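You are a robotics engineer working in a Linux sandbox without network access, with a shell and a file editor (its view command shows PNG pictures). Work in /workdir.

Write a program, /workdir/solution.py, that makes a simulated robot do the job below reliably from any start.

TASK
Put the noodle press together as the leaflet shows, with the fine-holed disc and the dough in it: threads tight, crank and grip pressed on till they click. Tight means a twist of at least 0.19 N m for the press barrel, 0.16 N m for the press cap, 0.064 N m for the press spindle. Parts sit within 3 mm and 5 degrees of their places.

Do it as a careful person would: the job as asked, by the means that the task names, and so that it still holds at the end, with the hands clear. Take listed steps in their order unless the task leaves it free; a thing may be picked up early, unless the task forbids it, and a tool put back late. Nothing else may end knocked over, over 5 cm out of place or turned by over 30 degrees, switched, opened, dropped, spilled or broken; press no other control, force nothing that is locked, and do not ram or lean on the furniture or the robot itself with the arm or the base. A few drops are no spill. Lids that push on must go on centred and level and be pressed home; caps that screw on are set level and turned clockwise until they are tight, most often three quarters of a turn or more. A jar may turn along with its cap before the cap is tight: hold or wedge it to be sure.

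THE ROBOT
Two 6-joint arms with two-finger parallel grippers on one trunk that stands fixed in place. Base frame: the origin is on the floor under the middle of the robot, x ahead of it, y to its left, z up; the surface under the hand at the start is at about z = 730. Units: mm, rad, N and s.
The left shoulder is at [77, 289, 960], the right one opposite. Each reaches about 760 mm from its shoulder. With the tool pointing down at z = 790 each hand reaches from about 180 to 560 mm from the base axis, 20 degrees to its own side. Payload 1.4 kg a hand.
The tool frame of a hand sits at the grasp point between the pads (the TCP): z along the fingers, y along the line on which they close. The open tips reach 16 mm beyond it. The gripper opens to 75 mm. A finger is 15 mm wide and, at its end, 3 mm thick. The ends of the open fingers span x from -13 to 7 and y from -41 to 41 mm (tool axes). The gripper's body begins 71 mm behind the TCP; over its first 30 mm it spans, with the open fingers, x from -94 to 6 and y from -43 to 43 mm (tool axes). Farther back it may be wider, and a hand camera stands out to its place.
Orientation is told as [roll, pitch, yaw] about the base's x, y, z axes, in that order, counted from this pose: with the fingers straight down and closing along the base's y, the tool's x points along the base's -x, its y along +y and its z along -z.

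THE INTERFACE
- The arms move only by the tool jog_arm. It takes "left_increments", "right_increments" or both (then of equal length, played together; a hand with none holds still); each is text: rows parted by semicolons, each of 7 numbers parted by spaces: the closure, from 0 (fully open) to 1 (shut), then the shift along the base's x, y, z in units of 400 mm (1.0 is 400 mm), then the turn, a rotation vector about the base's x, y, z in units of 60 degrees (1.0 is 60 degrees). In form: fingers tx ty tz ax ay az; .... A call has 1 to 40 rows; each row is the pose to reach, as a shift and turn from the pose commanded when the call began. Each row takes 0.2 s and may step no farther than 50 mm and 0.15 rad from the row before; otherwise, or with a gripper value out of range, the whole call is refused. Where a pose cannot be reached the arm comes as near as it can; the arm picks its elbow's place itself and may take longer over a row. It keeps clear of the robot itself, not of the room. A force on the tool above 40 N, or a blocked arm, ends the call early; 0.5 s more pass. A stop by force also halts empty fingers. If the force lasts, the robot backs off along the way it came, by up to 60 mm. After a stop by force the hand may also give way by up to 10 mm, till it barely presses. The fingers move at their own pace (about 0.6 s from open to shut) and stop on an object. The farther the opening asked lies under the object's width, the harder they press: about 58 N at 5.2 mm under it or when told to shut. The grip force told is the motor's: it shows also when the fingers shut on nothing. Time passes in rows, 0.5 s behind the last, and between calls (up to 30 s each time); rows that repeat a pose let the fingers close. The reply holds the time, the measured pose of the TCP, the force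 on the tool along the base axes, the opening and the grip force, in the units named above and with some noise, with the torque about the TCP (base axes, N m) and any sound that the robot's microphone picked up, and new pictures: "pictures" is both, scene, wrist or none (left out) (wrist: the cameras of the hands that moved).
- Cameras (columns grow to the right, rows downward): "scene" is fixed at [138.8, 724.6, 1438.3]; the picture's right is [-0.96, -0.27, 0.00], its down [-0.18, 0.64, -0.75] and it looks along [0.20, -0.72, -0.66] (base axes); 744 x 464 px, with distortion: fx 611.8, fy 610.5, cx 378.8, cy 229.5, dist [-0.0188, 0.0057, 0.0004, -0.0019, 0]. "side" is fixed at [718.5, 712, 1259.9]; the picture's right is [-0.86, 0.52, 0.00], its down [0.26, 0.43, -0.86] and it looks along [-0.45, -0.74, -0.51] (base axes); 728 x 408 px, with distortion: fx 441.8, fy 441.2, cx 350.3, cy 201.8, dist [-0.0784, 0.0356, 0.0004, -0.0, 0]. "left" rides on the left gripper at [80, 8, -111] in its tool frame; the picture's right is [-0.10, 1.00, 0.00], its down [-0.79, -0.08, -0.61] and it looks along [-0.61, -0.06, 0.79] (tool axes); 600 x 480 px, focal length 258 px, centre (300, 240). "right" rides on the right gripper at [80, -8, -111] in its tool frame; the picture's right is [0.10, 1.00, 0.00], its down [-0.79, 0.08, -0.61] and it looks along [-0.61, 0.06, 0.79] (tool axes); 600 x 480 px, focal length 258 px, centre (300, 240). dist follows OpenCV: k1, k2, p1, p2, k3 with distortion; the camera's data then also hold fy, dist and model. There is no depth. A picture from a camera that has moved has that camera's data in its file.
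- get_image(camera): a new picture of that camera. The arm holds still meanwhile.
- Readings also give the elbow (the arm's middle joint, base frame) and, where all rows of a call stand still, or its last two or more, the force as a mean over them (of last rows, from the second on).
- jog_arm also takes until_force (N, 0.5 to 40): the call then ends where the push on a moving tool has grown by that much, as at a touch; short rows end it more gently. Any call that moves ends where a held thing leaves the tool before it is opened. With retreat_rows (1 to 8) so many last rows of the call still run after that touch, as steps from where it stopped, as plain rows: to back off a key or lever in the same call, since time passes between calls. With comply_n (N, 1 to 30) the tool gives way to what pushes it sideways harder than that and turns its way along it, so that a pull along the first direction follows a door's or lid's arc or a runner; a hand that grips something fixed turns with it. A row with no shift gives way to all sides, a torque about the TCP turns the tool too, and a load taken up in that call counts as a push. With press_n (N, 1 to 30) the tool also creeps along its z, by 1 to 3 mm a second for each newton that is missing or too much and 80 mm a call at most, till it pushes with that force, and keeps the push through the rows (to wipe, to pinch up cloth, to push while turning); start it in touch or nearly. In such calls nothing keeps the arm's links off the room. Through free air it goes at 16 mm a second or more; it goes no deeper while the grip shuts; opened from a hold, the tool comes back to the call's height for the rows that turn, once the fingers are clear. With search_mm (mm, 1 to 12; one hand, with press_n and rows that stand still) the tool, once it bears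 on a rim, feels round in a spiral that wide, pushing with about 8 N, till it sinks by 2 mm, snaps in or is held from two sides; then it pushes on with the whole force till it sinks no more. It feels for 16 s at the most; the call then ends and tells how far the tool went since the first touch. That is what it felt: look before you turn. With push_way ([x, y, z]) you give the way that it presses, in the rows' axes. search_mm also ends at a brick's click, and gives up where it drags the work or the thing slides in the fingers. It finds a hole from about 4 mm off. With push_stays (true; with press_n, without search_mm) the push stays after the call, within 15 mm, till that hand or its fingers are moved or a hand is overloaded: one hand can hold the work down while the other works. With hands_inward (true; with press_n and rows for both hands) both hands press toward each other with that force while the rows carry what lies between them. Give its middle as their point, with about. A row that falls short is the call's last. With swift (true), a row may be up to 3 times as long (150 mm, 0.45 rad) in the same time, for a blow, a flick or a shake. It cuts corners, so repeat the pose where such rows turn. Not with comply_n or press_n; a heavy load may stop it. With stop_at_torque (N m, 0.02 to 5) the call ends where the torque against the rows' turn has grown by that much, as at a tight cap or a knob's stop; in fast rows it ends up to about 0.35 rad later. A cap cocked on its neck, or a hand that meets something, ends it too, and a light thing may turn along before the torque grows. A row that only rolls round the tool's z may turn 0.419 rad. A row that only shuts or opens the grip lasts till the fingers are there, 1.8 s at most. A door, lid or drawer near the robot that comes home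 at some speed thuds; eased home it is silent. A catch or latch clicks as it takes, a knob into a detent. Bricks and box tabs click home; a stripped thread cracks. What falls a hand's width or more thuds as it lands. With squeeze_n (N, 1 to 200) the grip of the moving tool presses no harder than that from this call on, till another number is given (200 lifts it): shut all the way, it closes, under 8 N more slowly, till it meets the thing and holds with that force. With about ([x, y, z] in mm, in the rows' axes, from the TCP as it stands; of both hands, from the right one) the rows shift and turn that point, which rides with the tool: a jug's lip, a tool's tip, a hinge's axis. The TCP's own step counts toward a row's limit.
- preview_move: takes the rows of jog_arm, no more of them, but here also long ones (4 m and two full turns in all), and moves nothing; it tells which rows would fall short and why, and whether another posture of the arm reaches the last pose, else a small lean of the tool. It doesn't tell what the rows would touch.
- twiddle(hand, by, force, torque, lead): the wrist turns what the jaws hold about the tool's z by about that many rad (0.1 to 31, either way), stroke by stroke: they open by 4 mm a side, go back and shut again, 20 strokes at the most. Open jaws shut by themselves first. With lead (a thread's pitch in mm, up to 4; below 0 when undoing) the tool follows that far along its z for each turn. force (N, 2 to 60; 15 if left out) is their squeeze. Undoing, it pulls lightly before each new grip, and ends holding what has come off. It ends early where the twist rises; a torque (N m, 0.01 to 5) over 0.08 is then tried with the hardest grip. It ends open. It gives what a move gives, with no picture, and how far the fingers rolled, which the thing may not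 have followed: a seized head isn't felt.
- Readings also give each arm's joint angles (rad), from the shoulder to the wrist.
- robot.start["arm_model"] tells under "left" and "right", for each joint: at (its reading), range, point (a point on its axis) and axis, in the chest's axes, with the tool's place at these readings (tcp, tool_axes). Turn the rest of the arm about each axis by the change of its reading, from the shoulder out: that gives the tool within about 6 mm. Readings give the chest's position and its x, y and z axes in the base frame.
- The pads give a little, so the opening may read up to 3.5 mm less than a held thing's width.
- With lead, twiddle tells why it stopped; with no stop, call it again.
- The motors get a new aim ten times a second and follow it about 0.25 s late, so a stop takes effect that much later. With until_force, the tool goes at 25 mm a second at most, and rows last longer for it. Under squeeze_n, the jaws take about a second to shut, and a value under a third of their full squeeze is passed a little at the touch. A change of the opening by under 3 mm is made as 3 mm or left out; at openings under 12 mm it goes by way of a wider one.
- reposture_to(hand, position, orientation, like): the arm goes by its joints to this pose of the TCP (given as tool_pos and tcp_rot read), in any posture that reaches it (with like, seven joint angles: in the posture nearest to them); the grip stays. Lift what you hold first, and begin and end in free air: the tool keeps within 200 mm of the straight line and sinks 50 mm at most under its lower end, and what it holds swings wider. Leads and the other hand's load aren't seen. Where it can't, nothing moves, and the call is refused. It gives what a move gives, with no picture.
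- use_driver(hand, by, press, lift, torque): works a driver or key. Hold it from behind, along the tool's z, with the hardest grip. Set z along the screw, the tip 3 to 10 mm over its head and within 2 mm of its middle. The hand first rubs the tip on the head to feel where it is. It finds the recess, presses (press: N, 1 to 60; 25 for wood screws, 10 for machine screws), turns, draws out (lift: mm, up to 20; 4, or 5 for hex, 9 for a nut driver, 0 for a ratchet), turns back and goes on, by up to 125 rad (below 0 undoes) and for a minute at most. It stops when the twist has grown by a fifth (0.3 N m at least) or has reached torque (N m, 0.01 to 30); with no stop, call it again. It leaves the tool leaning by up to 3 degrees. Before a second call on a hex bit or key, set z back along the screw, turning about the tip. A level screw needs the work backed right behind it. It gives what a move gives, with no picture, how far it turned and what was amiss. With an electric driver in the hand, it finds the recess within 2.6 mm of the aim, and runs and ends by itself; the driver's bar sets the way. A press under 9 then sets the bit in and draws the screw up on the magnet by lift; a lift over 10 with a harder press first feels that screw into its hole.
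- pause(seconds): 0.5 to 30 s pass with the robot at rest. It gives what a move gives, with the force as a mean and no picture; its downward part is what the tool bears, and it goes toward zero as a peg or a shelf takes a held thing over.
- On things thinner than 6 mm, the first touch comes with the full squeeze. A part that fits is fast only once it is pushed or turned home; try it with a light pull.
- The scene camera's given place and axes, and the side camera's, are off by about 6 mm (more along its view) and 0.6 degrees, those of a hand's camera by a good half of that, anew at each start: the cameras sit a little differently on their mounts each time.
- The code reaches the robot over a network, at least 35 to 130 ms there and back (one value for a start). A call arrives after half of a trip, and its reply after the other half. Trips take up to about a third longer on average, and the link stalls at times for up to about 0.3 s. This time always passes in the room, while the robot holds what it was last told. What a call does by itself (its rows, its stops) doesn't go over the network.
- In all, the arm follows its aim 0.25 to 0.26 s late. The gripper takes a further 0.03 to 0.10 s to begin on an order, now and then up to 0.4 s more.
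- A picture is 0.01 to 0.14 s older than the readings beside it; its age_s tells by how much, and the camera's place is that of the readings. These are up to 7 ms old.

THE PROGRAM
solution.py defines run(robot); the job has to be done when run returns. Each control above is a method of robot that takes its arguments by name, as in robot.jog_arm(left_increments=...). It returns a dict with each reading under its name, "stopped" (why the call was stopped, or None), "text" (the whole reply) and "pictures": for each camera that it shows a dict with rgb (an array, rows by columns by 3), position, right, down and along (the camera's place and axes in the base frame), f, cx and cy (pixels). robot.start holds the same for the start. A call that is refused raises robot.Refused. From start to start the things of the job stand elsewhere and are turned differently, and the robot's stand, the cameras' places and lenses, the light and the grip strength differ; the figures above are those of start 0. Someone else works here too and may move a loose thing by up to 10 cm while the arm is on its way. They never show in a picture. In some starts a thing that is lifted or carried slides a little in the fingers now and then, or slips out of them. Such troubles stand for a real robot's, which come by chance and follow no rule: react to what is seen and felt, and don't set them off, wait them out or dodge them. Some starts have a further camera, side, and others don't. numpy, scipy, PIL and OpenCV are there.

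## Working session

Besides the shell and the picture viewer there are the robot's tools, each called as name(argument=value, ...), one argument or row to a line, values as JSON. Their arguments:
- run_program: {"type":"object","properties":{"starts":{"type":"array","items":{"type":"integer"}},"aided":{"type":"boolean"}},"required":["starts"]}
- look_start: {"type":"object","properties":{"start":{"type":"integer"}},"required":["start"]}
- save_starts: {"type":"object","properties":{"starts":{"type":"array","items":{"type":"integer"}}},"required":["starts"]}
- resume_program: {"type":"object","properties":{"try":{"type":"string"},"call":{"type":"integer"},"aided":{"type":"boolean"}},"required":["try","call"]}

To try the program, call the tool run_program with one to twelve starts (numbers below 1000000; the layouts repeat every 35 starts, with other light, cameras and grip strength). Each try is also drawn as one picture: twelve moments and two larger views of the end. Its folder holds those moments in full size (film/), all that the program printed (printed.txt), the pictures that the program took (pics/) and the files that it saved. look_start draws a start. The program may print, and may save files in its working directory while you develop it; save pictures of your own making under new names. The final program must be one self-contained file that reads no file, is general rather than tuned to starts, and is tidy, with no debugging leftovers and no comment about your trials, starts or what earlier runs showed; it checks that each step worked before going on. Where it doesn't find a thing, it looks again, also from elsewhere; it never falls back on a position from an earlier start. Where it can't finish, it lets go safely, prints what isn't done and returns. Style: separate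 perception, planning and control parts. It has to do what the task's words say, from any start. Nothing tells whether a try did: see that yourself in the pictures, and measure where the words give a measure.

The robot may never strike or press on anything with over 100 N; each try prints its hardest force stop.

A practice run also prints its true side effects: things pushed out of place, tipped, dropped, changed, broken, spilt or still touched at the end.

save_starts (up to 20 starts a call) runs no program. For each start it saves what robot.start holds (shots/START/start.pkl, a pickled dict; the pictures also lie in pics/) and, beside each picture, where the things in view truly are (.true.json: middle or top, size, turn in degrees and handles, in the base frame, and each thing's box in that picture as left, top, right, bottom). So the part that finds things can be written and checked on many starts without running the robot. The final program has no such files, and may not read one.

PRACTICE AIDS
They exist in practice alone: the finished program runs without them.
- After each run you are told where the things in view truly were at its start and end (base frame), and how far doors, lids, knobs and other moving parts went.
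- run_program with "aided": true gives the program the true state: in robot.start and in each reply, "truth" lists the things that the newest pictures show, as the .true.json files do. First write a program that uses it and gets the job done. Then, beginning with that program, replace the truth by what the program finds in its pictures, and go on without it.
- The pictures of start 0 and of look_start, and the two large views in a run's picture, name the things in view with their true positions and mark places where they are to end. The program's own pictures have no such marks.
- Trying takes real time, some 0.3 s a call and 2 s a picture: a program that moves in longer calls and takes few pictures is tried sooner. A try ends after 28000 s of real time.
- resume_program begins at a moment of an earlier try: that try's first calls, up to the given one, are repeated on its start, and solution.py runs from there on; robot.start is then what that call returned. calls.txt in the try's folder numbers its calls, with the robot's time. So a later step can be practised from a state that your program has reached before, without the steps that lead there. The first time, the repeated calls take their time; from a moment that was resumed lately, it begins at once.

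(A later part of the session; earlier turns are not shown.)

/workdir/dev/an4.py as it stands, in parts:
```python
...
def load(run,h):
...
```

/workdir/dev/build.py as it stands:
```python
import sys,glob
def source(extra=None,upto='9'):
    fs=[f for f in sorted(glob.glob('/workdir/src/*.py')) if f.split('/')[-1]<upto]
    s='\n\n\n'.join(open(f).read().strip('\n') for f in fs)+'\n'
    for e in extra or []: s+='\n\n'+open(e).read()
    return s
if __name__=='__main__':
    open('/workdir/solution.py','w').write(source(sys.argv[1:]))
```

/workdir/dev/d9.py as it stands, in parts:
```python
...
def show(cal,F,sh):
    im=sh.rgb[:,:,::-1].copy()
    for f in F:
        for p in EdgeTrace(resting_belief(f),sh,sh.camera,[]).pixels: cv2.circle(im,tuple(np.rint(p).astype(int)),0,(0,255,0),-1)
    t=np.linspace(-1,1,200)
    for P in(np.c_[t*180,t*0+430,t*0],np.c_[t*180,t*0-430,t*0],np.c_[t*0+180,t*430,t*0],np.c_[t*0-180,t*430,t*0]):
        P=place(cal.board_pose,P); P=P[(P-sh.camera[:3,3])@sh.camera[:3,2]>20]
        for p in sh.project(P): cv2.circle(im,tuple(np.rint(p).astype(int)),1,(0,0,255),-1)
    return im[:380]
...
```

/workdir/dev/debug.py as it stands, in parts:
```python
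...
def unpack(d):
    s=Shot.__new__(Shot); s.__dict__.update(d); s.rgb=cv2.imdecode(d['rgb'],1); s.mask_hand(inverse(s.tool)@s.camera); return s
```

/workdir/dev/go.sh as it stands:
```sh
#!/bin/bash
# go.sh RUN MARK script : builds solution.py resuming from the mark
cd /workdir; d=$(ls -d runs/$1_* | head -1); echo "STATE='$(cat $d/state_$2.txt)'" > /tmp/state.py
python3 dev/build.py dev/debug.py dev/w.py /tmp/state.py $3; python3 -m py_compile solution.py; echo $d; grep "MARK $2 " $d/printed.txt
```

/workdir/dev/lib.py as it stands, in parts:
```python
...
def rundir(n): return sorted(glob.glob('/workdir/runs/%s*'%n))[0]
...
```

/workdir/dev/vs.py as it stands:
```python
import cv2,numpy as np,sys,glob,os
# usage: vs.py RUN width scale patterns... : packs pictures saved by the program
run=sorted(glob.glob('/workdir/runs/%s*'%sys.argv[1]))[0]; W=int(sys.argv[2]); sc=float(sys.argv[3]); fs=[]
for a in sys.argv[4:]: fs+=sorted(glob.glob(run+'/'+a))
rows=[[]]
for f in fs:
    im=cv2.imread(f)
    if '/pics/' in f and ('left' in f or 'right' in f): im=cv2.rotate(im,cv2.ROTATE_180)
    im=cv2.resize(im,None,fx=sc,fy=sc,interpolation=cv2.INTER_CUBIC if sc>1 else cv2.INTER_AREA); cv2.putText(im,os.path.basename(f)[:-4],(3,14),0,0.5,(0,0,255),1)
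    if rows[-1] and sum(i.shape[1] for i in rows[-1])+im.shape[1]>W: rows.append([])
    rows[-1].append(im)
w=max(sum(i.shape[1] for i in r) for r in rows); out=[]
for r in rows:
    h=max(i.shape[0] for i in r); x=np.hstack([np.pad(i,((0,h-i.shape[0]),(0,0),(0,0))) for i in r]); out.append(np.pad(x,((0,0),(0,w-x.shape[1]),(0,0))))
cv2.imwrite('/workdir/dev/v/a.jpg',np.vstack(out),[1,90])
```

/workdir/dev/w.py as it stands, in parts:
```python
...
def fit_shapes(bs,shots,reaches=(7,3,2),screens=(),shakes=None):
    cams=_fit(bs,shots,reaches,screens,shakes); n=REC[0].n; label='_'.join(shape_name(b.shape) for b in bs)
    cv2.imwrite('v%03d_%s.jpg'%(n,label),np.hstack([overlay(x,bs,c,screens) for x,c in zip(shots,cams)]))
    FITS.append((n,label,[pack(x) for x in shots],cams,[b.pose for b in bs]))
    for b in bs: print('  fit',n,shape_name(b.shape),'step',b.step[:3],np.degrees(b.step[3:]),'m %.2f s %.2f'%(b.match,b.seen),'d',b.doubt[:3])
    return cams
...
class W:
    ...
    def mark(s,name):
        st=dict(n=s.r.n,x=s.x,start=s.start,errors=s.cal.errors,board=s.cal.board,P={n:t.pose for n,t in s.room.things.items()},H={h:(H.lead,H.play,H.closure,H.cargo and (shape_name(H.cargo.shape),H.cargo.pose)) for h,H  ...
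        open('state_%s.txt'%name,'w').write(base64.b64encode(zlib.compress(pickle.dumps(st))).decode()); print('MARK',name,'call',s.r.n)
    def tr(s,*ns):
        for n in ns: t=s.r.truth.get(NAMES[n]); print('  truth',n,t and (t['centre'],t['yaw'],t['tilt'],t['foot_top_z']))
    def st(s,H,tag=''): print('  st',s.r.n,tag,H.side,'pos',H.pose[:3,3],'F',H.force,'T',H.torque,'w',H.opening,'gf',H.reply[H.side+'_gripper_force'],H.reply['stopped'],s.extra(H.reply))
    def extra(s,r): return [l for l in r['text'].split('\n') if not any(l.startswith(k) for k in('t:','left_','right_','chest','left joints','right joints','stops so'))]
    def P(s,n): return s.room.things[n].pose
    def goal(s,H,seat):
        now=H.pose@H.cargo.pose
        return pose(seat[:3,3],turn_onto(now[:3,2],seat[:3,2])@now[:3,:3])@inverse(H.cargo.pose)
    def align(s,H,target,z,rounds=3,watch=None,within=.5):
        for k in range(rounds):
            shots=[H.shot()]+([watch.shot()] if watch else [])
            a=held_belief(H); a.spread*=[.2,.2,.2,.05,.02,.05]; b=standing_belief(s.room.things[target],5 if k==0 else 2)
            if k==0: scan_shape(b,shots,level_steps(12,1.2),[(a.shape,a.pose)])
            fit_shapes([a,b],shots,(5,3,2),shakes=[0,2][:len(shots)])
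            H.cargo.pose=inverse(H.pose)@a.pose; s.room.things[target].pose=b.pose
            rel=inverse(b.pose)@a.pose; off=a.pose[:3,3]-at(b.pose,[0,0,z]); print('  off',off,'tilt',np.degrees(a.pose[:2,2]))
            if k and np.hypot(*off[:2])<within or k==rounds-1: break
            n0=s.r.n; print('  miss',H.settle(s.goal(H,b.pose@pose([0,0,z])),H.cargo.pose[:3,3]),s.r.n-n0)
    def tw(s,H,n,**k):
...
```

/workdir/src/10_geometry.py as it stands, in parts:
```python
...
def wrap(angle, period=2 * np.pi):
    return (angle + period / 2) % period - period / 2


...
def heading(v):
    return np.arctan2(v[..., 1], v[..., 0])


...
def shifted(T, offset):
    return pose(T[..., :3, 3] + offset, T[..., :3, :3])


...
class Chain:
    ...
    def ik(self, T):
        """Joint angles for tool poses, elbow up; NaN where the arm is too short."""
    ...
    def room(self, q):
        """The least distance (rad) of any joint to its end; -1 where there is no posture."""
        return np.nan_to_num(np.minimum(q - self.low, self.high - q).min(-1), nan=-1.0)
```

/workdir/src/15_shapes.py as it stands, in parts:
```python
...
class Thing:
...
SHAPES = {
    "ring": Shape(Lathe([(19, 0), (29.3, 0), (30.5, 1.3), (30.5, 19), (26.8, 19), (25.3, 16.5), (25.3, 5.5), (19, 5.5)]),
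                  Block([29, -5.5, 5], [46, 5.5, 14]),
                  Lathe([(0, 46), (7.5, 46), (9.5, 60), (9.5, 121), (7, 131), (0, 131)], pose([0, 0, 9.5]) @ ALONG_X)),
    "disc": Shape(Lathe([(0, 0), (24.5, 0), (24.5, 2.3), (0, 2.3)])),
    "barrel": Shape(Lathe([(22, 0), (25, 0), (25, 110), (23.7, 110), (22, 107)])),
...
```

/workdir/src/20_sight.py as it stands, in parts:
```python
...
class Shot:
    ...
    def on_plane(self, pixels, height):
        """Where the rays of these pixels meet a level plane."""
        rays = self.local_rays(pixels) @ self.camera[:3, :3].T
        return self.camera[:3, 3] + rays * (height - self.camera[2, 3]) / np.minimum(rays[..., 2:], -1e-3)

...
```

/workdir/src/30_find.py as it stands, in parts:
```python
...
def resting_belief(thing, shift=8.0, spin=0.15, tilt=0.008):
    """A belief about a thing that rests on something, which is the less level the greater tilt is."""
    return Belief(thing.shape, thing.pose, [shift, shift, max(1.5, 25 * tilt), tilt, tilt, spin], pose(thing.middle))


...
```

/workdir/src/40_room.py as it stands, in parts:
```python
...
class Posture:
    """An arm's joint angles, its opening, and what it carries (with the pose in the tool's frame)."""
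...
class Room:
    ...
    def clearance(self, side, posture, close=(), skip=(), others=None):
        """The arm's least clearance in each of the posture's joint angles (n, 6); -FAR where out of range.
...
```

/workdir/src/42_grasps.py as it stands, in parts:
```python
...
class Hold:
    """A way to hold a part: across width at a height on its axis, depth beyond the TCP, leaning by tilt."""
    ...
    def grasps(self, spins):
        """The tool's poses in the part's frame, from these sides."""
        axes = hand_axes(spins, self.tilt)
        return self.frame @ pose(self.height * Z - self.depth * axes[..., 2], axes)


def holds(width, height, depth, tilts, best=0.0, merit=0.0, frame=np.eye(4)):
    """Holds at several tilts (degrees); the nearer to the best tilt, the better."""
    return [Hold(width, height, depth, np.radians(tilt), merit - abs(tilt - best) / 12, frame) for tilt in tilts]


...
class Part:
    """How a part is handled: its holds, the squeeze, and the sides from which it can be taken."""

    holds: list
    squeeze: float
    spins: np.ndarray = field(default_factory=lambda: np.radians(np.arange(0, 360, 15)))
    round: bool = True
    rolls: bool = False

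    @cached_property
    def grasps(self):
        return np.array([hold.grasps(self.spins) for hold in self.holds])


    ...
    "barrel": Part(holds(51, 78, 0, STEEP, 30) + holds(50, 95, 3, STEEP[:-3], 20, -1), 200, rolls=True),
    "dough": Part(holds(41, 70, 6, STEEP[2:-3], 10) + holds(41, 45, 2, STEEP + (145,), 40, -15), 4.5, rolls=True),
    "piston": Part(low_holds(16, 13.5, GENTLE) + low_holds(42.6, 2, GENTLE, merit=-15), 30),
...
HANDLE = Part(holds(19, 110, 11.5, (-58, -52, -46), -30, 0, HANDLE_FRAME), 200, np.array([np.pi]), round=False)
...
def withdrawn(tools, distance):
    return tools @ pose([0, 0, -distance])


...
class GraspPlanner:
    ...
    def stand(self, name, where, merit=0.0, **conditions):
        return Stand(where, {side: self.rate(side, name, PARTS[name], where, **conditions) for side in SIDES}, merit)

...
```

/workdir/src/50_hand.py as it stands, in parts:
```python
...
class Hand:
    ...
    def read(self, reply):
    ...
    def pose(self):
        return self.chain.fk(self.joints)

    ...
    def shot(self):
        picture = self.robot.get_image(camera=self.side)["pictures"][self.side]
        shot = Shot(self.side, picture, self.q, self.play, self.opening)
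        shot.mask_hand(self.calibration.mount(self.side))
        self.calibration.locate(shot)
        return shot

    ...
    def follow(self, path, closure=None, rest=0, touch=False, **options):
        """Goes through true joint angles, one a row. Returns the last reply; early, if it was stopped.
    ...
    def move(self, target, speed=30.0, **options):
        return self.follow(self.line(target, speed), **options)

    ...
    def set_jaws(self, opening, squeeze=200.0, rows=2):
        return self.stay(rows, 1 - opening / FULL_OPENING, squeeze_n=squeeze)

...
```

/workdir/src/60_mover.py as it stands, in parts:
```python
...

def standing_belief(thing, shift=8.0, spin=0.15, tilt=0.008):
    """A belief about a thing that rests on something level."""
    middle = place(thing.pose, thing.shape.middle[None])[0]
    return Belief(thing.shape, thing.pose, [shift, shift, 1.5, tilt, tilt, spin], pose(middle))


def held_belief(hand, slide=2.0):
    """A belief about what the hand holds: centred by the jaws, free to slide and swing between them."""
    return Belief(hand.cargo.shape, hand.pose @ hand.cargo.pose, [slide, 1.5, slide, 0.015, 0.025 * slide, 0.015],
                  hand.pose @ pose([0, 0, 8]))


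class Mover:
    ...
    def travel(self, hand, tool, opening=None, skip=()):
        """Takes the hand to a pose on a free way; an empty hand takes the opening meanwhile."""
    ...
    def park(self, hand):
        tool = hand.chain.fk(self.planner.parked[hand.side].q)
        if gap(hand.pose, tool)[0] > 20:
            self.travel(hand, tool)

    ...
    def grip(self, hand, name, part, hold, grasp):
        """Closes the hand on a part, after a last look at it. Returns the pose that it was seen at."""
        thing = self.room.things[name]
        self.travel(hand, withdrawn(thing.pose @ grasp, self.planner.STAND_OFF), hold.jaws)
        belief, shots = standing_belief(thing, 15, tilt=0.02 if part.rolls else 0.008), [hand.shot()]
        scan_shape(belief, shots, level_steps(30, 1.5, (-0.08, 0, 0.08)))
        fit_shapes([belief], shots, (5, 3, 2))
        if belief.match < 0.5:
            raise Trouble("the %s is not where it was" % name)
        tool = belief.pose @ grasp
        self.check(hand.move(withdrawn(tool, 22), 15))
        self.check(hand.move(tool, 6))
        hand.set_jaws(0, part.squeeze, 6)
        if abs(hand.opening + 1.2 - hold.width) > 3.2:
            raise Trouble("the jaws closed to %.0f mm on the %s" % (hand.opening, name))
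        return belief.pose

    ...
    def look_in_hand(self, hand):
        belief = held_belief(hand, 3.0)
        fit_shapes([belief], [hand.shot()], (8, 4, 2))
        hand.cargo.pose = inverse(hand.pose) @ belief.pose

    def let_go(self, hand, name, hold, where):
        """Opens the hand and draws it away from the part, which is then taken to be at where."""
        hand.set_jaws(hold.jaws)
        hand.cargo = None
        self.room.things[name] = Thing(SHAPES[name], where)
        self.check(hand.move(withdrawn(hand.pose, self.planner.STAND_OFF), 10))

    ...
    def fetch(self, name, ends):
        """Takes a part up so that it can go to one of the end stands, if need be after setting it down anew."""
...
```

View /workdir/start0/pics/000_scene.png

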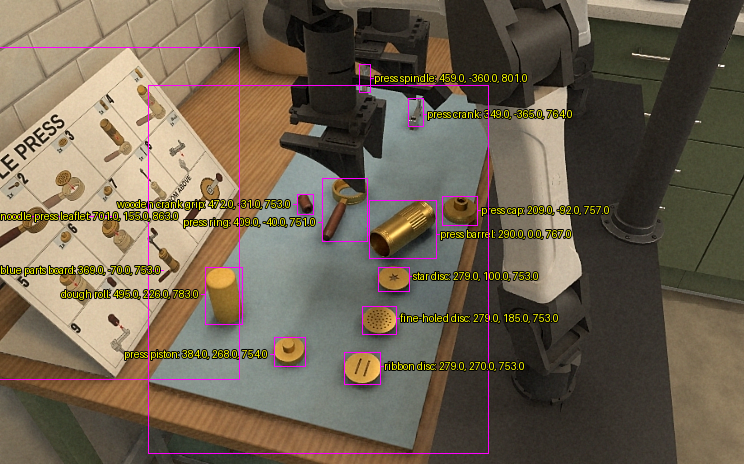

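```bash
cd /workdir; python3 - <<'E'
import re
p='src/60_mover.py'; s=open(p).read()
a=s.index('def standing_belief'); b=s.index('def held_belief')
s=s[:a]+s[b:]; s=s.replace('standing_belief','resting_belief'); open(p,'w').write(s)
p='dev/w.py'; s=open(p).read(); s=s.replace('standing_belief','resting_belief').replace("H.cargo.pose[:3,3]),s.r.n-n0)","H.cargo.pose[:3,3],.8,4),s.r.n-n0)"); open(p,'w').write(s)
E
cat > dev/xl.py <<'E'
def hold_handle(w,side='left'):
    w.m.park(w.R); w.m.grip(w.H[side],'ring',HANDLE,HANDLE.holds[2],HANDLE.grasps[2,0]); w.st(w.H[side])
def free_handle(w):
    w.m.let_go(w.L,'ring',HANDLE.holds[2],w.P('ring')); w.m.park(w.L)
def over(w,z,base='ring'): return pose(np.r_[w.P(base)[:2,3],742+z])
def sweep_range(w,name,hold,where):
    R=w.R; yaws=heading(where[:3,3]-R.chain.base)+np.arange(2.2,-2.2,-.1)
    q=R.chain.ik(pose(where[:3,3])@hold.grasps(yaws)); w.room.postures={s:h.posture for s,h in w.H.items()}
    ok=(w.room.clearance('right',Posture(q,hold.jaws),('ring','barrel','cap','spindle','piston','dough'),(name,))>=5)&(R.chain.room(q)>.15)&(q[:,2]>.65)
    lab,n=ndimage.label(ok); k=1+np.argmax([(lab==i+1).sum() for i in range(n)]); y=yaws[lab==k]; print('  sweep',np.degrees([y[0],y[-1]])); return y[0],y[-1]
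def screw(w,name,hold,squeeze,most,limit,pitch=3,look=1):
    R=w.R; th=w.room.things[name]; hi,lo=sweep_range(w,name,hold,th.pose)
    def tool(yaw,dz=0): return pose(th.pose[:3,3]+dz*Z)@hold.grasps(np.array([yaw]))[0]
    def arc(a,b,step,drop=0,**k):
        n=int(abs(b-a)/step)+1; path=R.chain.ik(np.array([tool(a+(b-a)*i/n,-drop*i/n) for i in range(1,n+1)]))
        return R.follow([R.joints]+list(path),swift=True,**k)
    def yaw(): return (hi+lo)/2+wrap(heading(-R.pose[:3,0])-(hi+lo)/2)
    for k in range(most):
        if R.opening>hold.width+4:
            arc(yaw(),hi,.28,closure=1-hold.jaws/75,squeeze_n=200)
            if k%look==0:
                b=resting_belief(th,2); fit_shapes([b],[R.shot()],(5,3,2),[(t.shape,t.pose) for n,t in w.room.things.items() if n in('ring','barrel','cap') and n!=name]); th.pose=pose(b.pose[:3,3]); w.tr(name)
            R.move(tool(hi)); R.set_jaws(0,squeeze,1)
        a=yaw(); arc(a,lo,.2,pitch*(a-lo)/6.28,rest=2,touch=True); th.pose[2,3]-=pitch*(a-lo)/6.28; w.st(R,'turned %.1f'%(a-lo)); T=R.torque[2]
        R.set_jaws(hold.jaws)
        if T>limit: break
    R.cargo=None; R.move(withdrawn(R.pose,30),10); R.shot(); w.tr(name,'ring')
def put(w,name,onto,mouth,usable=None,others=None,handle=False,sweep=0):
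    z=w.P(onto)[2,3]-742; close=('ring','barrel','disc','dough','piston','cap')
    end=w.gp.stand(name,over(w,mouth-3,onto),rise=20,close=close,usable=usable,others=others,sweep=sweep)
    if handle: end.scores['left'][:]=-np.inf
    H,t=w.m.fetch(name,[end]); w.st(H,'picked'); w.tr(name)
    if handle: hold_handle(w)
    w.m.travel(H,shifted(t.release,[0,0,25])); w.m.look_in_hand(H); H.move(shifted(w.goal(H,over(w,mouth+9,onto)),[0,0,0]),8)
    w.align(H,onto,mouth+8-z,within=.8); w.tr(name,onto); w.st(H); return H,t
def down(w,H,name,onto,zs):
    for z in zs:
        H.move(w.goal(H,over(w,z,onto)),5,touch=True,rest=2); w.st(H,'z %d -> %.1f'%(z,(H.pose@H.cargo.pose)[2,3]-742)); H.shot(); w.tr(name)
E
cat > dev/x10.py <<'E'
def script(w):
    L,R,m=w.L,w.R,w.m
    w.room.things['barrel']=Thing(SHAPES['barrel'],pose([352.5,-179.5,753.5])); R.cargo=None; R.set_jaws(66)
    screw(w,'barrel',Hold(50,95,3,0),17,6,.3); w.P('barrel')[2,3]=749.3; w.P('ring')[:2,3]=w.P('barrel')[:2,3]; w.P('disc')[:2,3]=w.P('barrel')[:2,3]
    free_handle(w); m.park(R); w.mark('barrel')
    H,t=put(w,'dough','barrel',117,lambda h:h.height>60); w.mark('doughover')
    down(w,H,'dough','barrel',[108,90,66]); m.let_go(H,'dough',t.hold,over(w,7,'barrel')); H.shot(); w.tr('dough','barrel'); w.mark('dough')
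    H,t=put(w,'piston','barrel',117,lambda h:h.width<20); w.mark('pistonover')
    down(w,H,'piston','barrel',[111,104]); H.set_jaws(24); H.cargo=None; w.room.things['piston']=Thing(SHAPES['piston'],over(w,89,'barrel')); H.move(withdrawn(H.pose,45),10); H.shot(); w.tr('piston','dough','barrel'); w.mark('piston')
    po=Posture(L.chain.ik(w.P('ring')@HANDLE.grasps[2,0]),19)
    H,t=put(w,'cap','barrel',117,lambda h:h.tilt==0,po,True,1.2); w.mark('capover')
    down(w,H,'cap','barrel',[115,110]); w.mark('capon')
E
cat dev/xl.py dev/x10.py > /tmp/x.py; dev/go.sh 015 barrel3 /tmp/x.py
```

```text
runs/015_start0
MARK barrel3 call 166
```

resume_program(
  try="015_start0",
  call=166,
  aided=true,
)

```text
start 0: the program crashed; ended at 396 s after 48 calls; force stops 0; side effects: pr dough is still touched; picture: runs/021_start0/film.png
truly, at the start (base frame, mm): fine-holed disc middle [279.0, 185.0, 753.0], turned -90.0 degrees; dough roll middle [495.0, 226.0, 783.0], turned -161.0 degrees; press piston middle [384.0, 268.0, 754.0], turned 86.0 degrees; press barrel middle [290.0, 0.0, 767.0], turned 54.0 degrees; press cap middle [209.0, -92.0, 757.0], turned 25.0 degrees; press spindle middle [459.0, -360.0, 801.0], turned -90.0 degrees; press crank middle [349.0, -365.0, 764.0], turned -90.0 degrees; wooden crank grip middle [472.0, -31.0, 753.0], turned 129.0 degrees; star disc middle [279.0, 100.0, 753.0], turned -90.0 degrees; blue parts board middle [369.0, -70.0, 753.0], turned -90.0 degrees; press ring middle [409.0, -40.0, 751.0], turned -90.0 degrees; ribbon disc middle [279.0, 270.0, 753.0], turned -90.0 degrees; noodle press leaflet middle [701.0, 155.0, 863.0], turned -88.0 degrees
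truly, at the end (base frame, mm): dough roll middle [495.0, 227.0, 783.0], turned -161.0 degrees; press piston middle [384.0, 268.0, 754.0], turned 86.0 degrees; press barrel middle [353.0, -181.0, 804.0], turned -16.0 degrees; press cap middle [209.0, -92.0, 757.0], turned 25.0 degrees; press spindle middle [459.0, -360.0, 801.0], turned -90.0 degrees; press crank middle [349.0, -365.0, 764.0], turned -90.0 degrees; wooden crank grip middle [472.0, -31.0, 753.0], turned 129.0 degrees; noodle press leaflet middle [701.0, 155.0, 863.0], turned -88.0 degrees; ribbon disc middle [279.0, 270.0, 753.0], turned -90.0 degrees; star disc middle [279.0, 100.0, 753.0], turned -90.0 degrees; blue parts board middle [369.0, -70.0, 753.0], turned -90.0 degrees; press ring middle [357.0, -131.0, 751.0], turned -94.0 degrees
 11 (right hand): the held thing left the tool; the commanded pose is now the measured one ['stopped in row 11 (right hand): the held thing left the tool; the commanded pose is now the measured one']
  fit 193 barrel step [-2.28  1.33 -0.15] [ 0.09 -0.1  -0.77] m 0.33 s 0.89 d [0.39 0.32 0.51]
  truth barrel ([358.0, -181.0, 804.0], -14.0, 0, [749.0, 859.0])
  st 196 turned 4.0 right pos [ 363.24 -167.53  845.52] F [ 1.5  1.8 -0.2] T [-0.02 -0.02  0.02] w 30.8 gf 0.6 stopped in row 10 (right hand): the held thing left the tool; the commanded pose is now the measured one ['stopped in row 10 (right hand): the held thing left the tool; the commanded pose is now the measured one']
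  fit 199 barrel step [-2.77  1.01 -0.8 ] [ 0.22 -0.15 -0.58] m 0.32 s 0.88 d [0.36 0.42 0.57]
  truth barrel ([356.0, -182.0, 804.0], -15.0, 0, [749.0, 859.0])
  st 202 turned 4.0 right pos [ 367.84 -170.14  842.43] F [ 2.4  0.1 -0.5] T [ 0.01 -0.02  0.03] w 17.6 gf 0.0 stopped in row 11 (right hand): the held thing left the tool; the commanded pose is now the measured one ['stopped in row 11 (right hand): the held thing left the tool; the commanded pose is now the measured one']
  truth barrel ([353.0, -181.0, 804.0], -16.0, 0, [749.0, 859.0])
  truth ring ([357.0, -131.0, 752.0], -94.0, 0, [742.0, 761.0])
MARK barrel call 209
  plan dough 0.1s [('left', 35, 41, [348.0, -179.0, 856.0], 1)]
  fit 211 dough step [ 5.96 -1.33 -4.1 ] [-0.05 -0.63  7.85] m 0.85 s 1.00 d [0.61 0.28 0.51]
Traceback (most recent call last):
  File "solution.py", line 1880, in run
    try: script(w)
         ~~~~~~^^^
  File "solution.py", line 1930, in script
    H,t=put(w,'dough','barrel',117,lambda h:h.height>60); w.mark('doughover')
        ~~~^^^^^^^^^^^^^^^^^^^^^^^^^^^^^^^^^^^^^^^^^^^^^
  File "solution.py", line 1918, in put
    H,t=w.m.fetch(name,[end]); w.st(H,'picked'); w.tr(name)
        ~~~~~~~~~^^^^^^^^^^^^
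  File "solution.py", line 1780, in fetch
    hand = self.pick(name, transfers[0])
  File "solution.py", line 1749, in pick
    seen = self.grip(hand, name, PARTS[name], transfer.hold, transfer.grasp)
  File "solution.py", line 1744, in grip
    raise Trouble("the jaws closed to %.0f mm on the %s" % (hand.opening, name))
<run_path>.Trouble: the jaws closed to 35 mm on the dough
```

```bash
cd /workdir; cut -c1-250 runs/021_start0/printed.txt | head -14; grep -n -A14 -- '--- 21[34] ' runs/021_start0/texts.txt | cut -c1-220 | grep -v -e right_ -e chest; ls runs/021_start0/*.jpg; python3 dev/vs.py 021 4 0.8 'v1[678]*' 'v2*'
```

```text
  sweep [136.96 -92.22]
  fit 169 barrel step [-0.68  0.61 -0.56] [-0.24 -0.23  0.84] m 0.75 s 0.90 d [0.3  0.22 0.33]
  truth barrel ([364.0, -176.0, 806.0], -57.0, 0, [751.0, 861.0])
  st 172 turned 4.0 right pos [ 351.68 -179.53  846.64] F [ 4.4  0.  -0.4] T [-0.06  0.22  0.02] w 49.2 gf 17.4 None []
  fit 175 barrel step [ 0.08 -0.07  0.47] [-0.41 -0.34  1.88] m 0.72 s 0.89 d [0.3  0.23 0.31]
  truth barrel ([364.0, -176.0, 805.0], 75.0, 0, [750.0, 860.0])
  st 178 turned 4.0 right pos [ 354.69 -204.48  844.39] F [-1.8 -1.6 -1. ] T [-0.05  0.04 -0.04] w 32.2 gf 0.7 stopped in row 21 (right hand): the held thing left the tool; the commanded pose is now the measured one ['stopped in row 21 (right hand): 
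  fit 181 barrel step [-1.68 -0.74  1.13] [-0.12  0.07  2.55] m 0.71 s 0.90 d [0.26 0.22 0.32]
  truth barrel ([362.0, -176.0, 804.0], -13.0, 0, [749.0, 859.0])
  st 184 turned 4.0 right pos [ 349.19 -171.71  846.96] F [2.3 1.7 1. ] T [0.06 0.05 0.17] w 49.2 gf 14.8 None []
  fit 187 barrel step [ 1.05 -1.74  0.43] [ 0.42 -0.74 -2.81] m 0.37 s 0.90 d [0.35 0.32 0.47]
  truth barrel ([361.0, -183.0, 804.0], -14.0, 1, [749.0, 860.0])
  st 190 turned 4.0 right pos [ 367.62 -173.5   848.26] F [1.8 0.2 0.6] T [ 0.03  0.05 -0.16] w 34.2 gf 9.5 stopped in row 11 (right hand): the held thing left the tool; the commanded pose is now the measured one ['stopped in row 11 (right hand): the
  fit 193 barrel step [-2.28  1.33 -0.15] [ 0.09 -0.1  -0.77] m 0.33 s 0.89 d [0.39 0.32 0.51]
960:--- 213 jog_arm {'left_increments': '4 rows, last 0.240000 0.030815 0.008985 -0.041240 -0.004727 0.009044 -0.008659', 'pictures': 'none'}
961-t: 392.9
962-left_tool_pos: [494.8, 226.0, 817.6]
963-left_tcp_rot: [0.002, -0.658, -0.042]
964-left_ft_force: [-5.4, -0.3, 0.7]
965-left_wrist_torque: [0.03, 0.0, 0.04]
966-left_grip_width: 57.0
967-left_gripper_force: 0.1
968-left_joint angles: [0.192, 0.457, 0.0, 2.051, -0.017, 1.665, 0.12]
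969-left_elbow: [194.1, 274.2, 1197.0]
--
983:--- 214 jog_arm {'left_increments': '6 rows, last 1.000000 0.000000 0.000000 0.000000 0.000000 0.000000 0.000000', 'pictures': 'none', 'squeeze_n': 4.5}
984-t: 396.3
985-left_tool_pos: [495.5, 226.5, 817.3]
986-left_tcp_rot: [-0.004, -0.656, -0.038]
987-left_ft_force: [-1.8, -0.8, 0.2]
988-left_mean force: [-2.26, -0.03, 0.39]
989-left_wrist_torque: [0.02, -0.05, 0.01]
990-left_grip_width: 34.8
991-left_gripper_force: 3.5
992-left_joint angles: [0.188, 0.459, 0.0, 2.047, -0.017, 1.66, 0.119]
993-left_elbow: [195.0, 274.2, 1196.9]
runs/021_start0/v169_barrel.jpg
runs/021_start0/v175_barrel.jpg
runs/021_start0/v181_barrel.jpg
runs/021_start0/v187_barrel.jpg
runs/021_start0/v193_barrel.jpg
runs/021_start0/v199_barrel.jpg
runs/021_start0/v211_dough.jpg
```

View /workdir/dev/v/a.jpg

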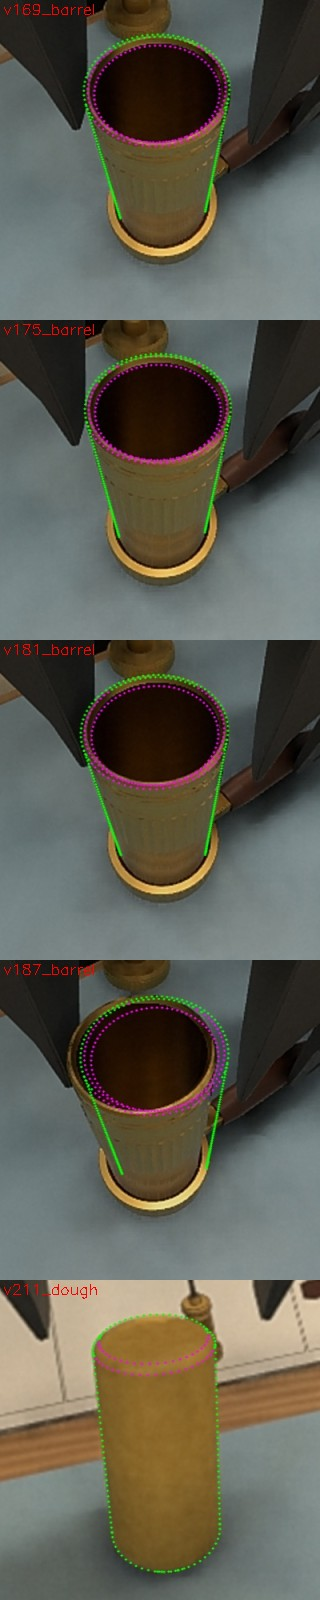

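```bash
cd /workdir; python3 - <<'E'
p='src/60_mover.py'; s=open(p).read()
s=s.replace("if abs(hand.opening + 1.2 - hold.width) > 3.2:","if not -4.4 - part.give < hand.opening - hold.width < 2:"); open(p,'w').write(s)
p='src/42_grasps.py'; s=open(p).read()
s=s.replace("    rolls: bool = False\n","    rolls: bool = False\n    give: float = 0.0\n").replace("4.5, rolls=True)","4.5, rolls=True, give=6)"); open(p,'w').write(s)
p='dev/xl.py'; s=open(p).read()
s=s.replace("rest=2,touch=True); th.pose","rest=2,touch=True,stop_at_torque=limit); th.pose").replace("if T>limit: break","if stopped: break").replace("T=R.torque[2]","stopped=R.reply['stopped']")
open(p,'w').write(s)
p='dev/x10.py'; s=open(p).read(); s=s.replace("17,6,.3)","17,6,.22)"); open(p,'w').write(s)
p='dev/w.py'; s=open(p).read(); s=s.replace("H.reply['stopped'],s.extra(H.reply))","s.extra(H.reply))"); open(p,'w').write(s)
E
cat dev/xl.py dev/x10.py > /tmp/x.py; dev/go.sh 015 barrel3 /tmp/x.py; cat dev/vs.py
```

```text
runs/015_start0
MARK barrel3 call 166
import cv2,numpy as np,sys,glob,os
# usage: vs.py RUN width scale patterns... : packs pictures saved by the program
run=sorted(glob.glob('/workdir/runs/%s*'%sys.argv[1]))[0]; W=int(sys.argv[2]); sc=float(sys.argv[3]); fs=[]
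for a in sys.argv[4:]: fs+=sorted(glob.glob(run+'/'+a))
rows=[[]]
for f in fs:
    im=cv2.imread(f)
    if '/pics/' in f and ('left' in f or 'right' in f): im=cv2.rotate(im,cv2.ROTATE_180)
    im=cv2.resize(im,None,fx=sc,fy=sc,interpolation=cv2.INTER_CUBIC if sc>1 else cv2.INTER_AREA); cv2.putText(im,os.path.basename(f)[:-4],(3,14),0,0.5,(0,0,255),1)
    if rows[-1] and sum(i.shape[1] for i in rows[-1])+im.shape[1]>W: rows.append([])
    rows[-1].append(im)
w=max(sum(i.shape[1] for i in r) for r in rows); out=[]
for r in rows:
    h=max(i.shape[0] for i in r); x=np.hstack([np.pad(i,((0,h-i.shape[0]),(0,0),(0,0))) for i in r]); out.append(np.pad(x,((0,0),(0,w-x.shape[1]),(0,0))))
cv2.imwrite('/workdir/dev/v/a.jpg',np.vstack(out),[1,90])
```

resume_program(
  try="015_start0",
  call=166,
  aided=true,
)

```text
start 0: the program crashed; ended at 403 s after 65 calls; force stops 0; side effects: none; picture: runs/022_start0/film.png
truly, at the start (base frame, mm): fine-holed disc middle [279.0, 185.0, 753.0], turned -90.0 degrees; dough roll middle [495.0, 226.0, 783.0], turned -161.0 degrees; press piston middle [384.0, 268.0, 754.0], turned 86.0 degrees; press barrel middle [290.0, 0.0, 767.0], turned 54.0 degrees; press cap middle [209.0, -92.0, 757.0], turned 25.0 degrees; press spindle middle [459.0, -360.0, 801.0], turned -90.0 degrees; press crank middle [349.0, -365.0, 764.0], turned -90.0 degrees; wooden crank grip middle [472.0, -31.0, 753.0], turned 129.0 degrees; star disc middle [279.0, 100.0, 753.0], turned -90.0 degrees; blue parts board middle [369.0, -70.0, 753.0], turned -90.0 degrees; press ring middle [409.0, -40.0, 751.0], turned -90.0 degrees; ribbon disc middle [279.0, 270.0, 753.0], turned -90.0 degrees; noodle press leaflet middle [701.0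, 155.0, 863.0], turned -88.0 degrees
truly, at the end (base frame, mm): dough roll middle [363.0, -177.0, 789.0], turned 140.0 degrees; press piston middle [364.0, -176.0, 842.0], turned 35.0 degrees; press barrel middle [364.0, -177.0, 804.0], turned -7.0 degrees; press cap middle [209.0, -92.0, 757.0], turned 25.0 degrees; press spindle middle [459.0, -360.0, 801.0], turned -90.0 degrees; press crank middle [349.0, -365.0, 764.0], turned -90.0 degrees; wooden crank grip middle [472.0, -31.0, 753.0], turned 129.0 degrees; press ring middle [363.0, -127.0, 751.0], turned -89.0 degrees; blue parts board middle [369.0, -70.0, 753.0], turned -90.0 degrees; star disc middle [279.0, 100.0, 753.0], turned -90.0 degrees; ribbon disc middle [279.0, 270.0, 753.0], turned -90.0 degrees
.93 d [0.33 0.18 0.71]
  fit 219 piston step [ 0.04  0.01 -0.05] [-0.  0.  0.] m 0.83 s 0.93 d [0.17 0.12 0.33]
  fit 219 barrel step [ 0.39 -0.07 -0.09] [-0.01  0.29 -3.1 ] m 0.78 s 0.74 d [0.28 0.38 0.6 ]
  off [-0.71 -0.44 -2.41] tilt [0.37 0.11]
  miss [ 0.27 -0.35  1.5 ] 1
  fit 221 piston step [-0.01 -0.02  0.01] [ 0.  0. -0.] m 0.82 s 0.93 d [0.17 0.12 0.33]
  fit 221 barrel step [-0.16 -0.11 -0.34] [ 0.01  0.01 -0.02] m 0.77 s 0.76 d [0.27 0.39 0.6 ]
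  off [ 0.41 -0.25  1.83] tilt [0.35 0.17]
  truth piston ([363.0, -175.0, 881.0], 34.0, 1, [868.0, 893.0])
  truth barrel ([364.0, -177.0, 804.0], -7.0, 0, [749.0, 859.0])
  st 221  left pos [ 353.28 -177.26  899.6 ] F [ 4.  -7.3 -0.1] T [ 0.03  0.03 -0.1 ] w 14.8 gf 26.6 []
MARK pistonover call 221
  st 222 z 111 -> 113.1 left pos [ 352.24 -178.03  886.26] F [ 3.3 -3.7  0.1] T [ 0.02  0.02 -0.04] w 14.8 gf 26.8 []
  truth piston ([362.0, -176.0, 868.0], 35.0, 1, [855.0, 880.0])
  st 224 z 104 -> 107.9 left pos [ 352.43 -178.64  881.08] F [ 0.7 -2.  -0.3] T [ 0.04  0.07 -0.03] w 14.8 gf 27.5 []
  truth piston ([363.0, -176.0, 862.0], 35.0, 1, [849.0, 875.0])
  truth piston ([364.0, -176.0, 842.0], 35.0, 0, [830.0, 854.0])
  truth dough ([363.0, -177.0, 789.0], 140.0, 0, [748.0, 830.0])
  truth barrel ([364.0, -177.0, 804.0], -7.0, 0, [749.0, 859.0])
MARK piston call 228
  plan cap 0.1s [('right', 0, 23.6, [352.0, -179.0, 856.0], 1)]
  fit 231 cap step [ 2.29 -2.4   0.32] [ 0.   -0.05  0.15] m 0.25 s 0.98 d [0.98 0.37 1.38]
Traceback (most recent call last):
  File "solution.py", line 1881, in run
    try: script(w)
         ~~~~~~^^^
  File "solution.py", line 1936, in script
    H,t=put(w,'cap','barrel',117,lambda h:h.tilt==0,po,True,1.2); w.mark('capover')
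        ~~~^^^^^^^^^^^^^^^^^^^^^^^^^^^^^^^^^^^^^^^^^^^^^^^^^^^^^
  File "solution.py", line 1919, in put
    H,t=w.m.fetch(name,[end]); w.st(H,'picked'); w.tr(name)
        ~~~~~~~~~^^^^^^^^^^^^
  File "solution.py", line 1781, in fetch
    hand = self.pick(name, transfers[0])
  File "solution.py", line 1750, in pick
    seen = self.grip(hand, name, PARTS[name], transfer.hold, transfer.grasp)
  File "solution.py", line 1739, in grip
    raise Trouble("the %s is not where it was" % name)
<run_path>.Trouble: the cap is not where it was
```

```bash
cd /workdir; cut -c1-230 runs/022_start0/printed.txt | head -48 | grep -v 'fit'; python3 dev/vs.py 022 1300 0.8 'v19*' 'v2*' 
```

```text
  sweep [136.96 -92.22]
  truth barrel ([364.0, -176.0, 806.0], -57.0, 0, [751.0, 861.0])
  st 172 turned 4.0 right pos [ 351.7 -179.6  845.8] F [ 3.1 -0.1 -3.9] T [0.07 0.02 0.  ] w 49.2 gf 17.1 []
  truth barrel ([364.0, -177.0, 805.0], 76.0, 0, [750.0, 860.0])
  st 178 turned 4.0 right pos [ 351.06 -182.12  846.51] F [0.5 1.5 2.7] T [-0.13 -0.22 -0.18] w 49.0 gf 13.9 ['stopped in row 10 (right hand): the torque grew by the amount asked; the commanded pose is now the measured one']
  truth barrel ([364.0, -177.0, 804.0], -7.0, 0, [749.0, 859.0])
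  truth ring ([363.0, -127.0, 752.0], -89.0, 0, [742.0, 761.0])
MARK barrel call 185
  plan dough 0.1s [('left', 35, 41, [352.0, -180.0, 856.0], 1)]
  st 192 picked left pos [483.   223.58 837.65] F [ 1.  -0.8 -3.8] T [ 0.02 -0.03  0.03] w 34.8 gf 3.6 []
  truth dough ([486.0, 228.0, 805.0], -161.0, 2, [763.0, 847.0])
  off [ 4.06 -5.05  0.07] tilt [-0.24  0.38]
  miss [-0.15 -0.04  2.24] 2
  off [-0.73  0.21  1.93] tilt [0.31 0.21]
  truth dough ([358.0, -176.0, 909.0], 143.0, 6, [865.0, 952.0])
  truth barrel ([364.0, -177.0, 804.0], -7.0, 0, [749.0, 859.0])
  st 199  left pos [ 347.92 -175.36  949.52] F [ 1.8 -2.4  0.7] T [ 0.05  0.03 -0.06] w 33.2 gf 5.5 []
MARK doughover call 199
  st 200 z 108 -> 109.8 left pos [ 347.65 -176.05  931.82] F [ 0.3 -0.7  0.3] T [ 0.03  0.05 -0.02] w 33.2 gf 5.4 []
  truth dough ([358.0, -176.0, 891.0], 143.0, 6, [848.0, 935.0])
  st 202 z 90 -> 93.8 left pos [ 348.52 -177.76  915.79] F [ 1.4 -0.6  0.5] T [0.1  0.04 0.  ] w 33.2 gf 5.9 []
  truth dough ([359.0, -177.0, 875.0], 143.0, 5, [832.0, 918.0])
  st 204 z 66 -> 72.3 left pos [ 350.07 -179.25  894.23] F [ 0.9 -1.2  0.4] T [0.07 0.   0.01] w 33.2 gf 5.5 []
  truth dough ([361.0, -178.0, 854.0], 143.0, 4, [812.0, 897.0])
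  truth dough ([363.0, -177.0, 789.0], 140.0, 0, [748.0, 830.0])
  truth barrel ([364.0, -177.0, 804.0], -7.0, 0, [749.0, 859.0])
MARK dough call 208
  plan piston 0.1s [('left', 30, 16, [352.0, -179.0, 856.0], 1)]
  st 215 picked left pos [372.97 264.66 799.83] F [-0.3  0.7 -2.4] T [-0.01 -0.03  0.01] w 14.8 gf 27.4 []
  truth piston ([377.0, 267.0, 782.0], 87.0, 1, [770.0, 795.0])
  off [-0.71 -0.44 -2.41] tilt [0.37 0.11]
  miss [ 0.27 -0.35  1.5 ] 1
```

View /workdir/dev/v/a.jpg

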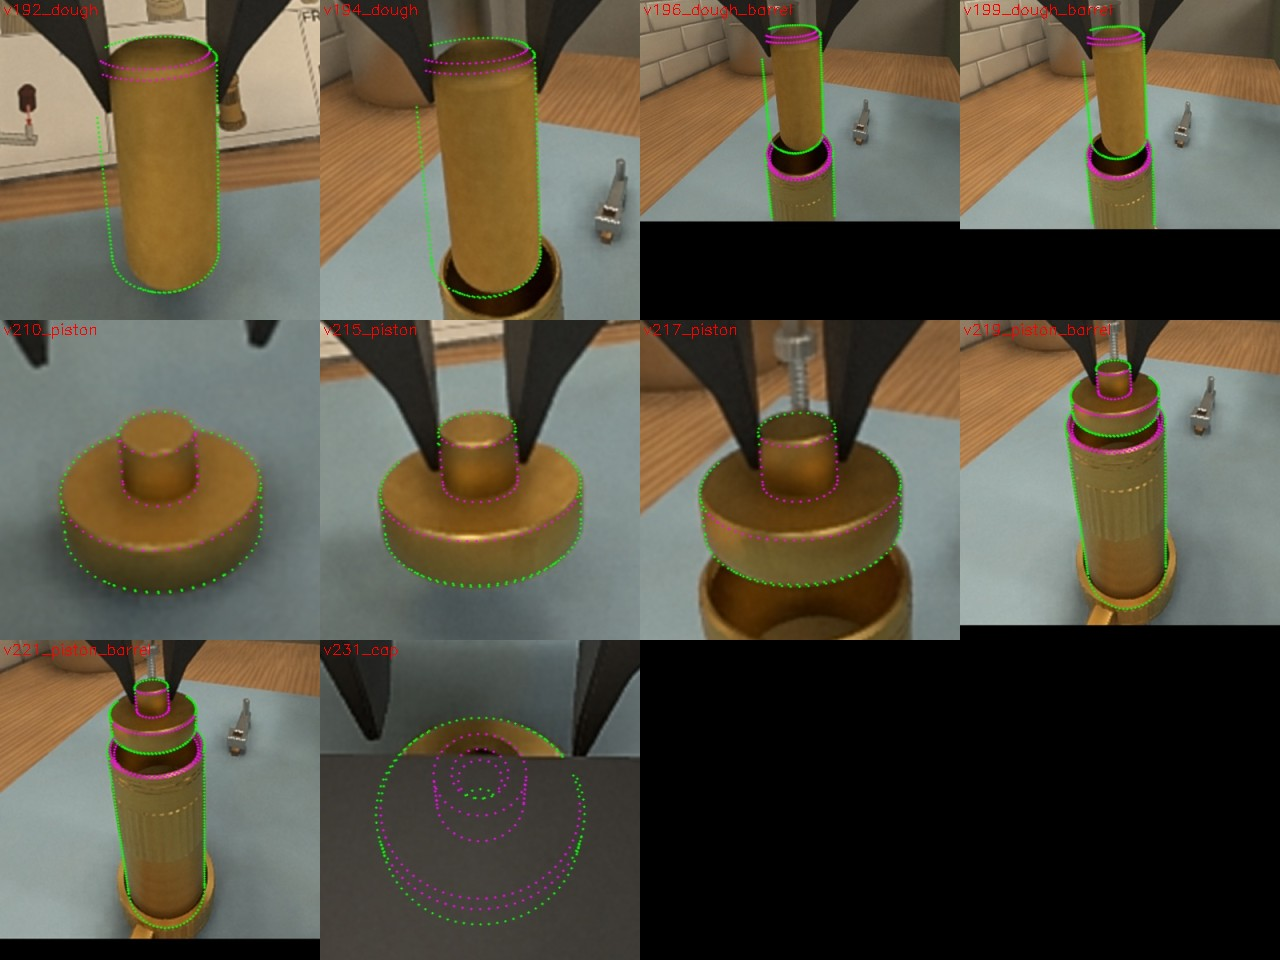

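```bash
cd /workdir; tail -n +61 runs/015_start0/printed.txt | cut -c1-200 | head -24; python3 - <<'E'
import pickle
L=pickle.load(open('runs/022_start0/log.pkl','rb'))
for d in L[::-1]:
    t=[t for t in d.get('truth') or [] if 'barrel' in t['name']]
    if t: print(t[0]); break
print(L[12].keys())
E
sed -n '/--- 178 /,/--- 180 /p' runs/022_start0/texts.txt | grep -v -e left_ -e chest | cut -c1-200
```

```text
198 turned t 367 wall 270 off [ 1.73 -0.41  0.11] j6 0.76 F [ 2.   1.4 -0.3] T [-0.06  0.    0.45] w 49.2 17.1 LF [-0.1  1.6  0.6] None []
  truth barrel ([364.0, -179.0, 804.0], -12.0, 0, [749.0, 859.0])
  truth ring ([364.0, -129.0, 751.0], -90.0, 0, [742.0, 761.0])
201 shut 27 t 370 wall 279 off [0.77 0.16 0.23] j6 0.35 F [-0.5 -0.7 -1. ] T [-0.03 -0.05 -0.07] w 49.2 24.1 LF [0.  1.2 1.7] None []
202 turned t 373 wall 287 off [ 1.37 -0.82  0.47] j6 0.75 F [ 2.7  0.7 -0.2] T [-0.06  0.07  0.58] w 48.8 22.7 LF [0.2 0.3 0.5] None []
  truth barrel ([363.0, -180.0, 804.0], -13.0, 0, [749.0, 859.0])
  truth ring ([364.0, -130.0, 752.0], -91.0, 0, [742.0, 761.0])
205 shut 40 t 376 wall 298 off [-0.09 -0.05  0.32] j6 0.35 F [-2.9 -1.2 -1. ] T [ 0.05  0.02 -0.03] w 49.2 35.0 LF [-1.3  1.4  1.4] None []
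206 turned t 379 wall 308 off [ 0.36 -0.69  0.36] j6 0.74 F [ 2.3  1.6 -0.5] T [-0.23  0.06  0.65] w 48.8 34.9 LF [-0.9  1.9  0.7] None []
  truth barrel ([363.0, -180.0, 804.0], -13.0, 0, [749.0, 859.0])
  truth ring ([364.0, -130.0, 752.0], -91.0, 0, [742.0, 761.0])
209 shut 200 t 382 wall 318 off [-0.32 -0.17 -0.24] j6 0.35 F [-1.8 -1.1  1.2] T [ 0.   -0.06  0.04] w 49.0 57.9 LF [-1.4  1.9  0.9] None []
210 turned t 385 wall 329 off [-3.43 -2.41  0.16] j6 0.75 F [2.6 0.  0.7] T [ 0.16 -0.01  0.46] w 48.8 57.9 LF [-0.6  1.8  1.2] None []
  truth barrel ([356.0, -180.0, 804.0], -16.0, 0, [749.0, 859.0])
  truth ring ([360.0, -130.0, 752.0], -94.0, 0, [742.0, 761.0])
{'name': 'press barrel', 'centre': [364.0, -177.0, 804.0], 'size': [50.0, 50.0, 110.0], 'yaw': -7.0, 'tilt': 0, 'foot_top_z': [749.0, 859.0]}
dict_keys(['stopped', 'text', 't', 'left_tool_pos', 'left_tcp_rot', 'left_ft_force', 'left_wrist_torque', 'left_grip_width', 'left_gripper_force', 'left_joint angles', 'left_elbow', 'right_tool_pos', 'right_tcp_rot', 'right_ft_force', 'right_wrist_torque', 'right_grip_width', 'right_gripper_force', 'right_joint angles', 'right_elbow', "right joints allow a turn about the tool's z of", 'chest position', 'chest axes', 'stops so far', 'stopped in row 10 (right hand)', 'truth', 'call', 'kw'])
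--- 178 jog_arm {'right_increments': '23 rows, last 1.000000 0.006905 0.018864 0.021078 -0.040343 -0.094353 2.206854', 'pictures': 'none', 'swift': True, 'stop_at_torque': 0.22}
t: 327.9
right_tool_pos: [361.6, -173.4, 844.4]
right_tcp_rot: [0.011, -0.044, 0.827]
right_ft_force: [0.5, 1.5, 2.7]
right_wrist_torque: [-0.13, -0.22, -0.18]
right_grip_width: 49.0
right_gripper_force: 13.9
right_joint angles: [0.435, 0.442, 0.0, 1.831, 0.834, 1.545, -0.393]
right_elbow: [181.0, -244.0, 1199.1]
right joints allow a turn about the tool's z of: [2.618, -1.571]
stops so far: 1, the hardest at 40 N
stopped in row 10 (right hand): the torque grew by the amount asked; the commanded pose is now the measured one
wall 3.0
--- 179 jog_arm {'right_increments': '2 rows, last 0.120000 0.000000 0.000000 0.000000 0.000000 0.000000 0.000000', 'pictures': 'none', 'squeeze_n': 200.0}
t: 329.0
right_tool_pos: [361.8, -173.9, 844.3]
right_tcp_rot: [0.01, -0.043, 0.841]
right_ft_force: [1.6, 1.6, -0.4]
right_mean force: [1.82, 0.82, 0.29]
right_wrist_torque: [0.0, -0.01, -0.02]
right_grip_width: 66.0
right_gripper_force: 0.1
right_joint angles: [0.435, 0.442, 0.0, 1.831, 0.834, 1.543, -0.407]
right_elbow: [181.0, -244.0, 1199.1]
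right joints allow a turn about the tool's z of: [2.618, -1.571]
stops so far: 1, the hardest at 40 N
wall 3.2
--- 180 jog_arm {'right_increments': '3 rows, last 0.120000 0.001354 0.000629 0.093084 0.003367 -0.007244 -0.000000', 'pictures': 'none'}
```

```bash
cd /workdir/dev; cat > /tmp/a.py <<'E'
import sys; sys.path.insert(0,'/workdir/dev')
from lib import *
F=pickle.load(open(rundir('022')+'/fits.pkl','rb')); n,l,sh,cams,ps=F[-1]; s=unpack(sh[0]); print(s.camera[:3,3],s.tool[:3,3])
g=s.rgb.astype(float); 
for c in (230,300,370,420):
    col=g[:,c].mean(1); d=np.diff(col); r=int(np.argmax(d[100:330]))+100; print(c,r,[s.on_plane(np.array([[c,r+.5]]),z)[0].round() for z in (850,880)])
cv2.imwrite('/workdir/dev/v/a.jpg',cv2.rotate(s.rgb[:,:,::-1].copy(),cv2.ROTATE_180))
E
python3 /tmp/a.py
```

```text
[113.38 -96.92 925.79] [194.05 -94.59 818.38]
230 211 [array([ 158., -121.,  850.]), array([ 141., -112.,  880.])]
300 328 [array([226., -98., 850.]), array([181., -97., 880.])]
370 212 [array([159., -74., 850.]), array([141., -83., 880.])]
420 212 [array([159., -57., 850.]), array([141., -73., 880.])]
```

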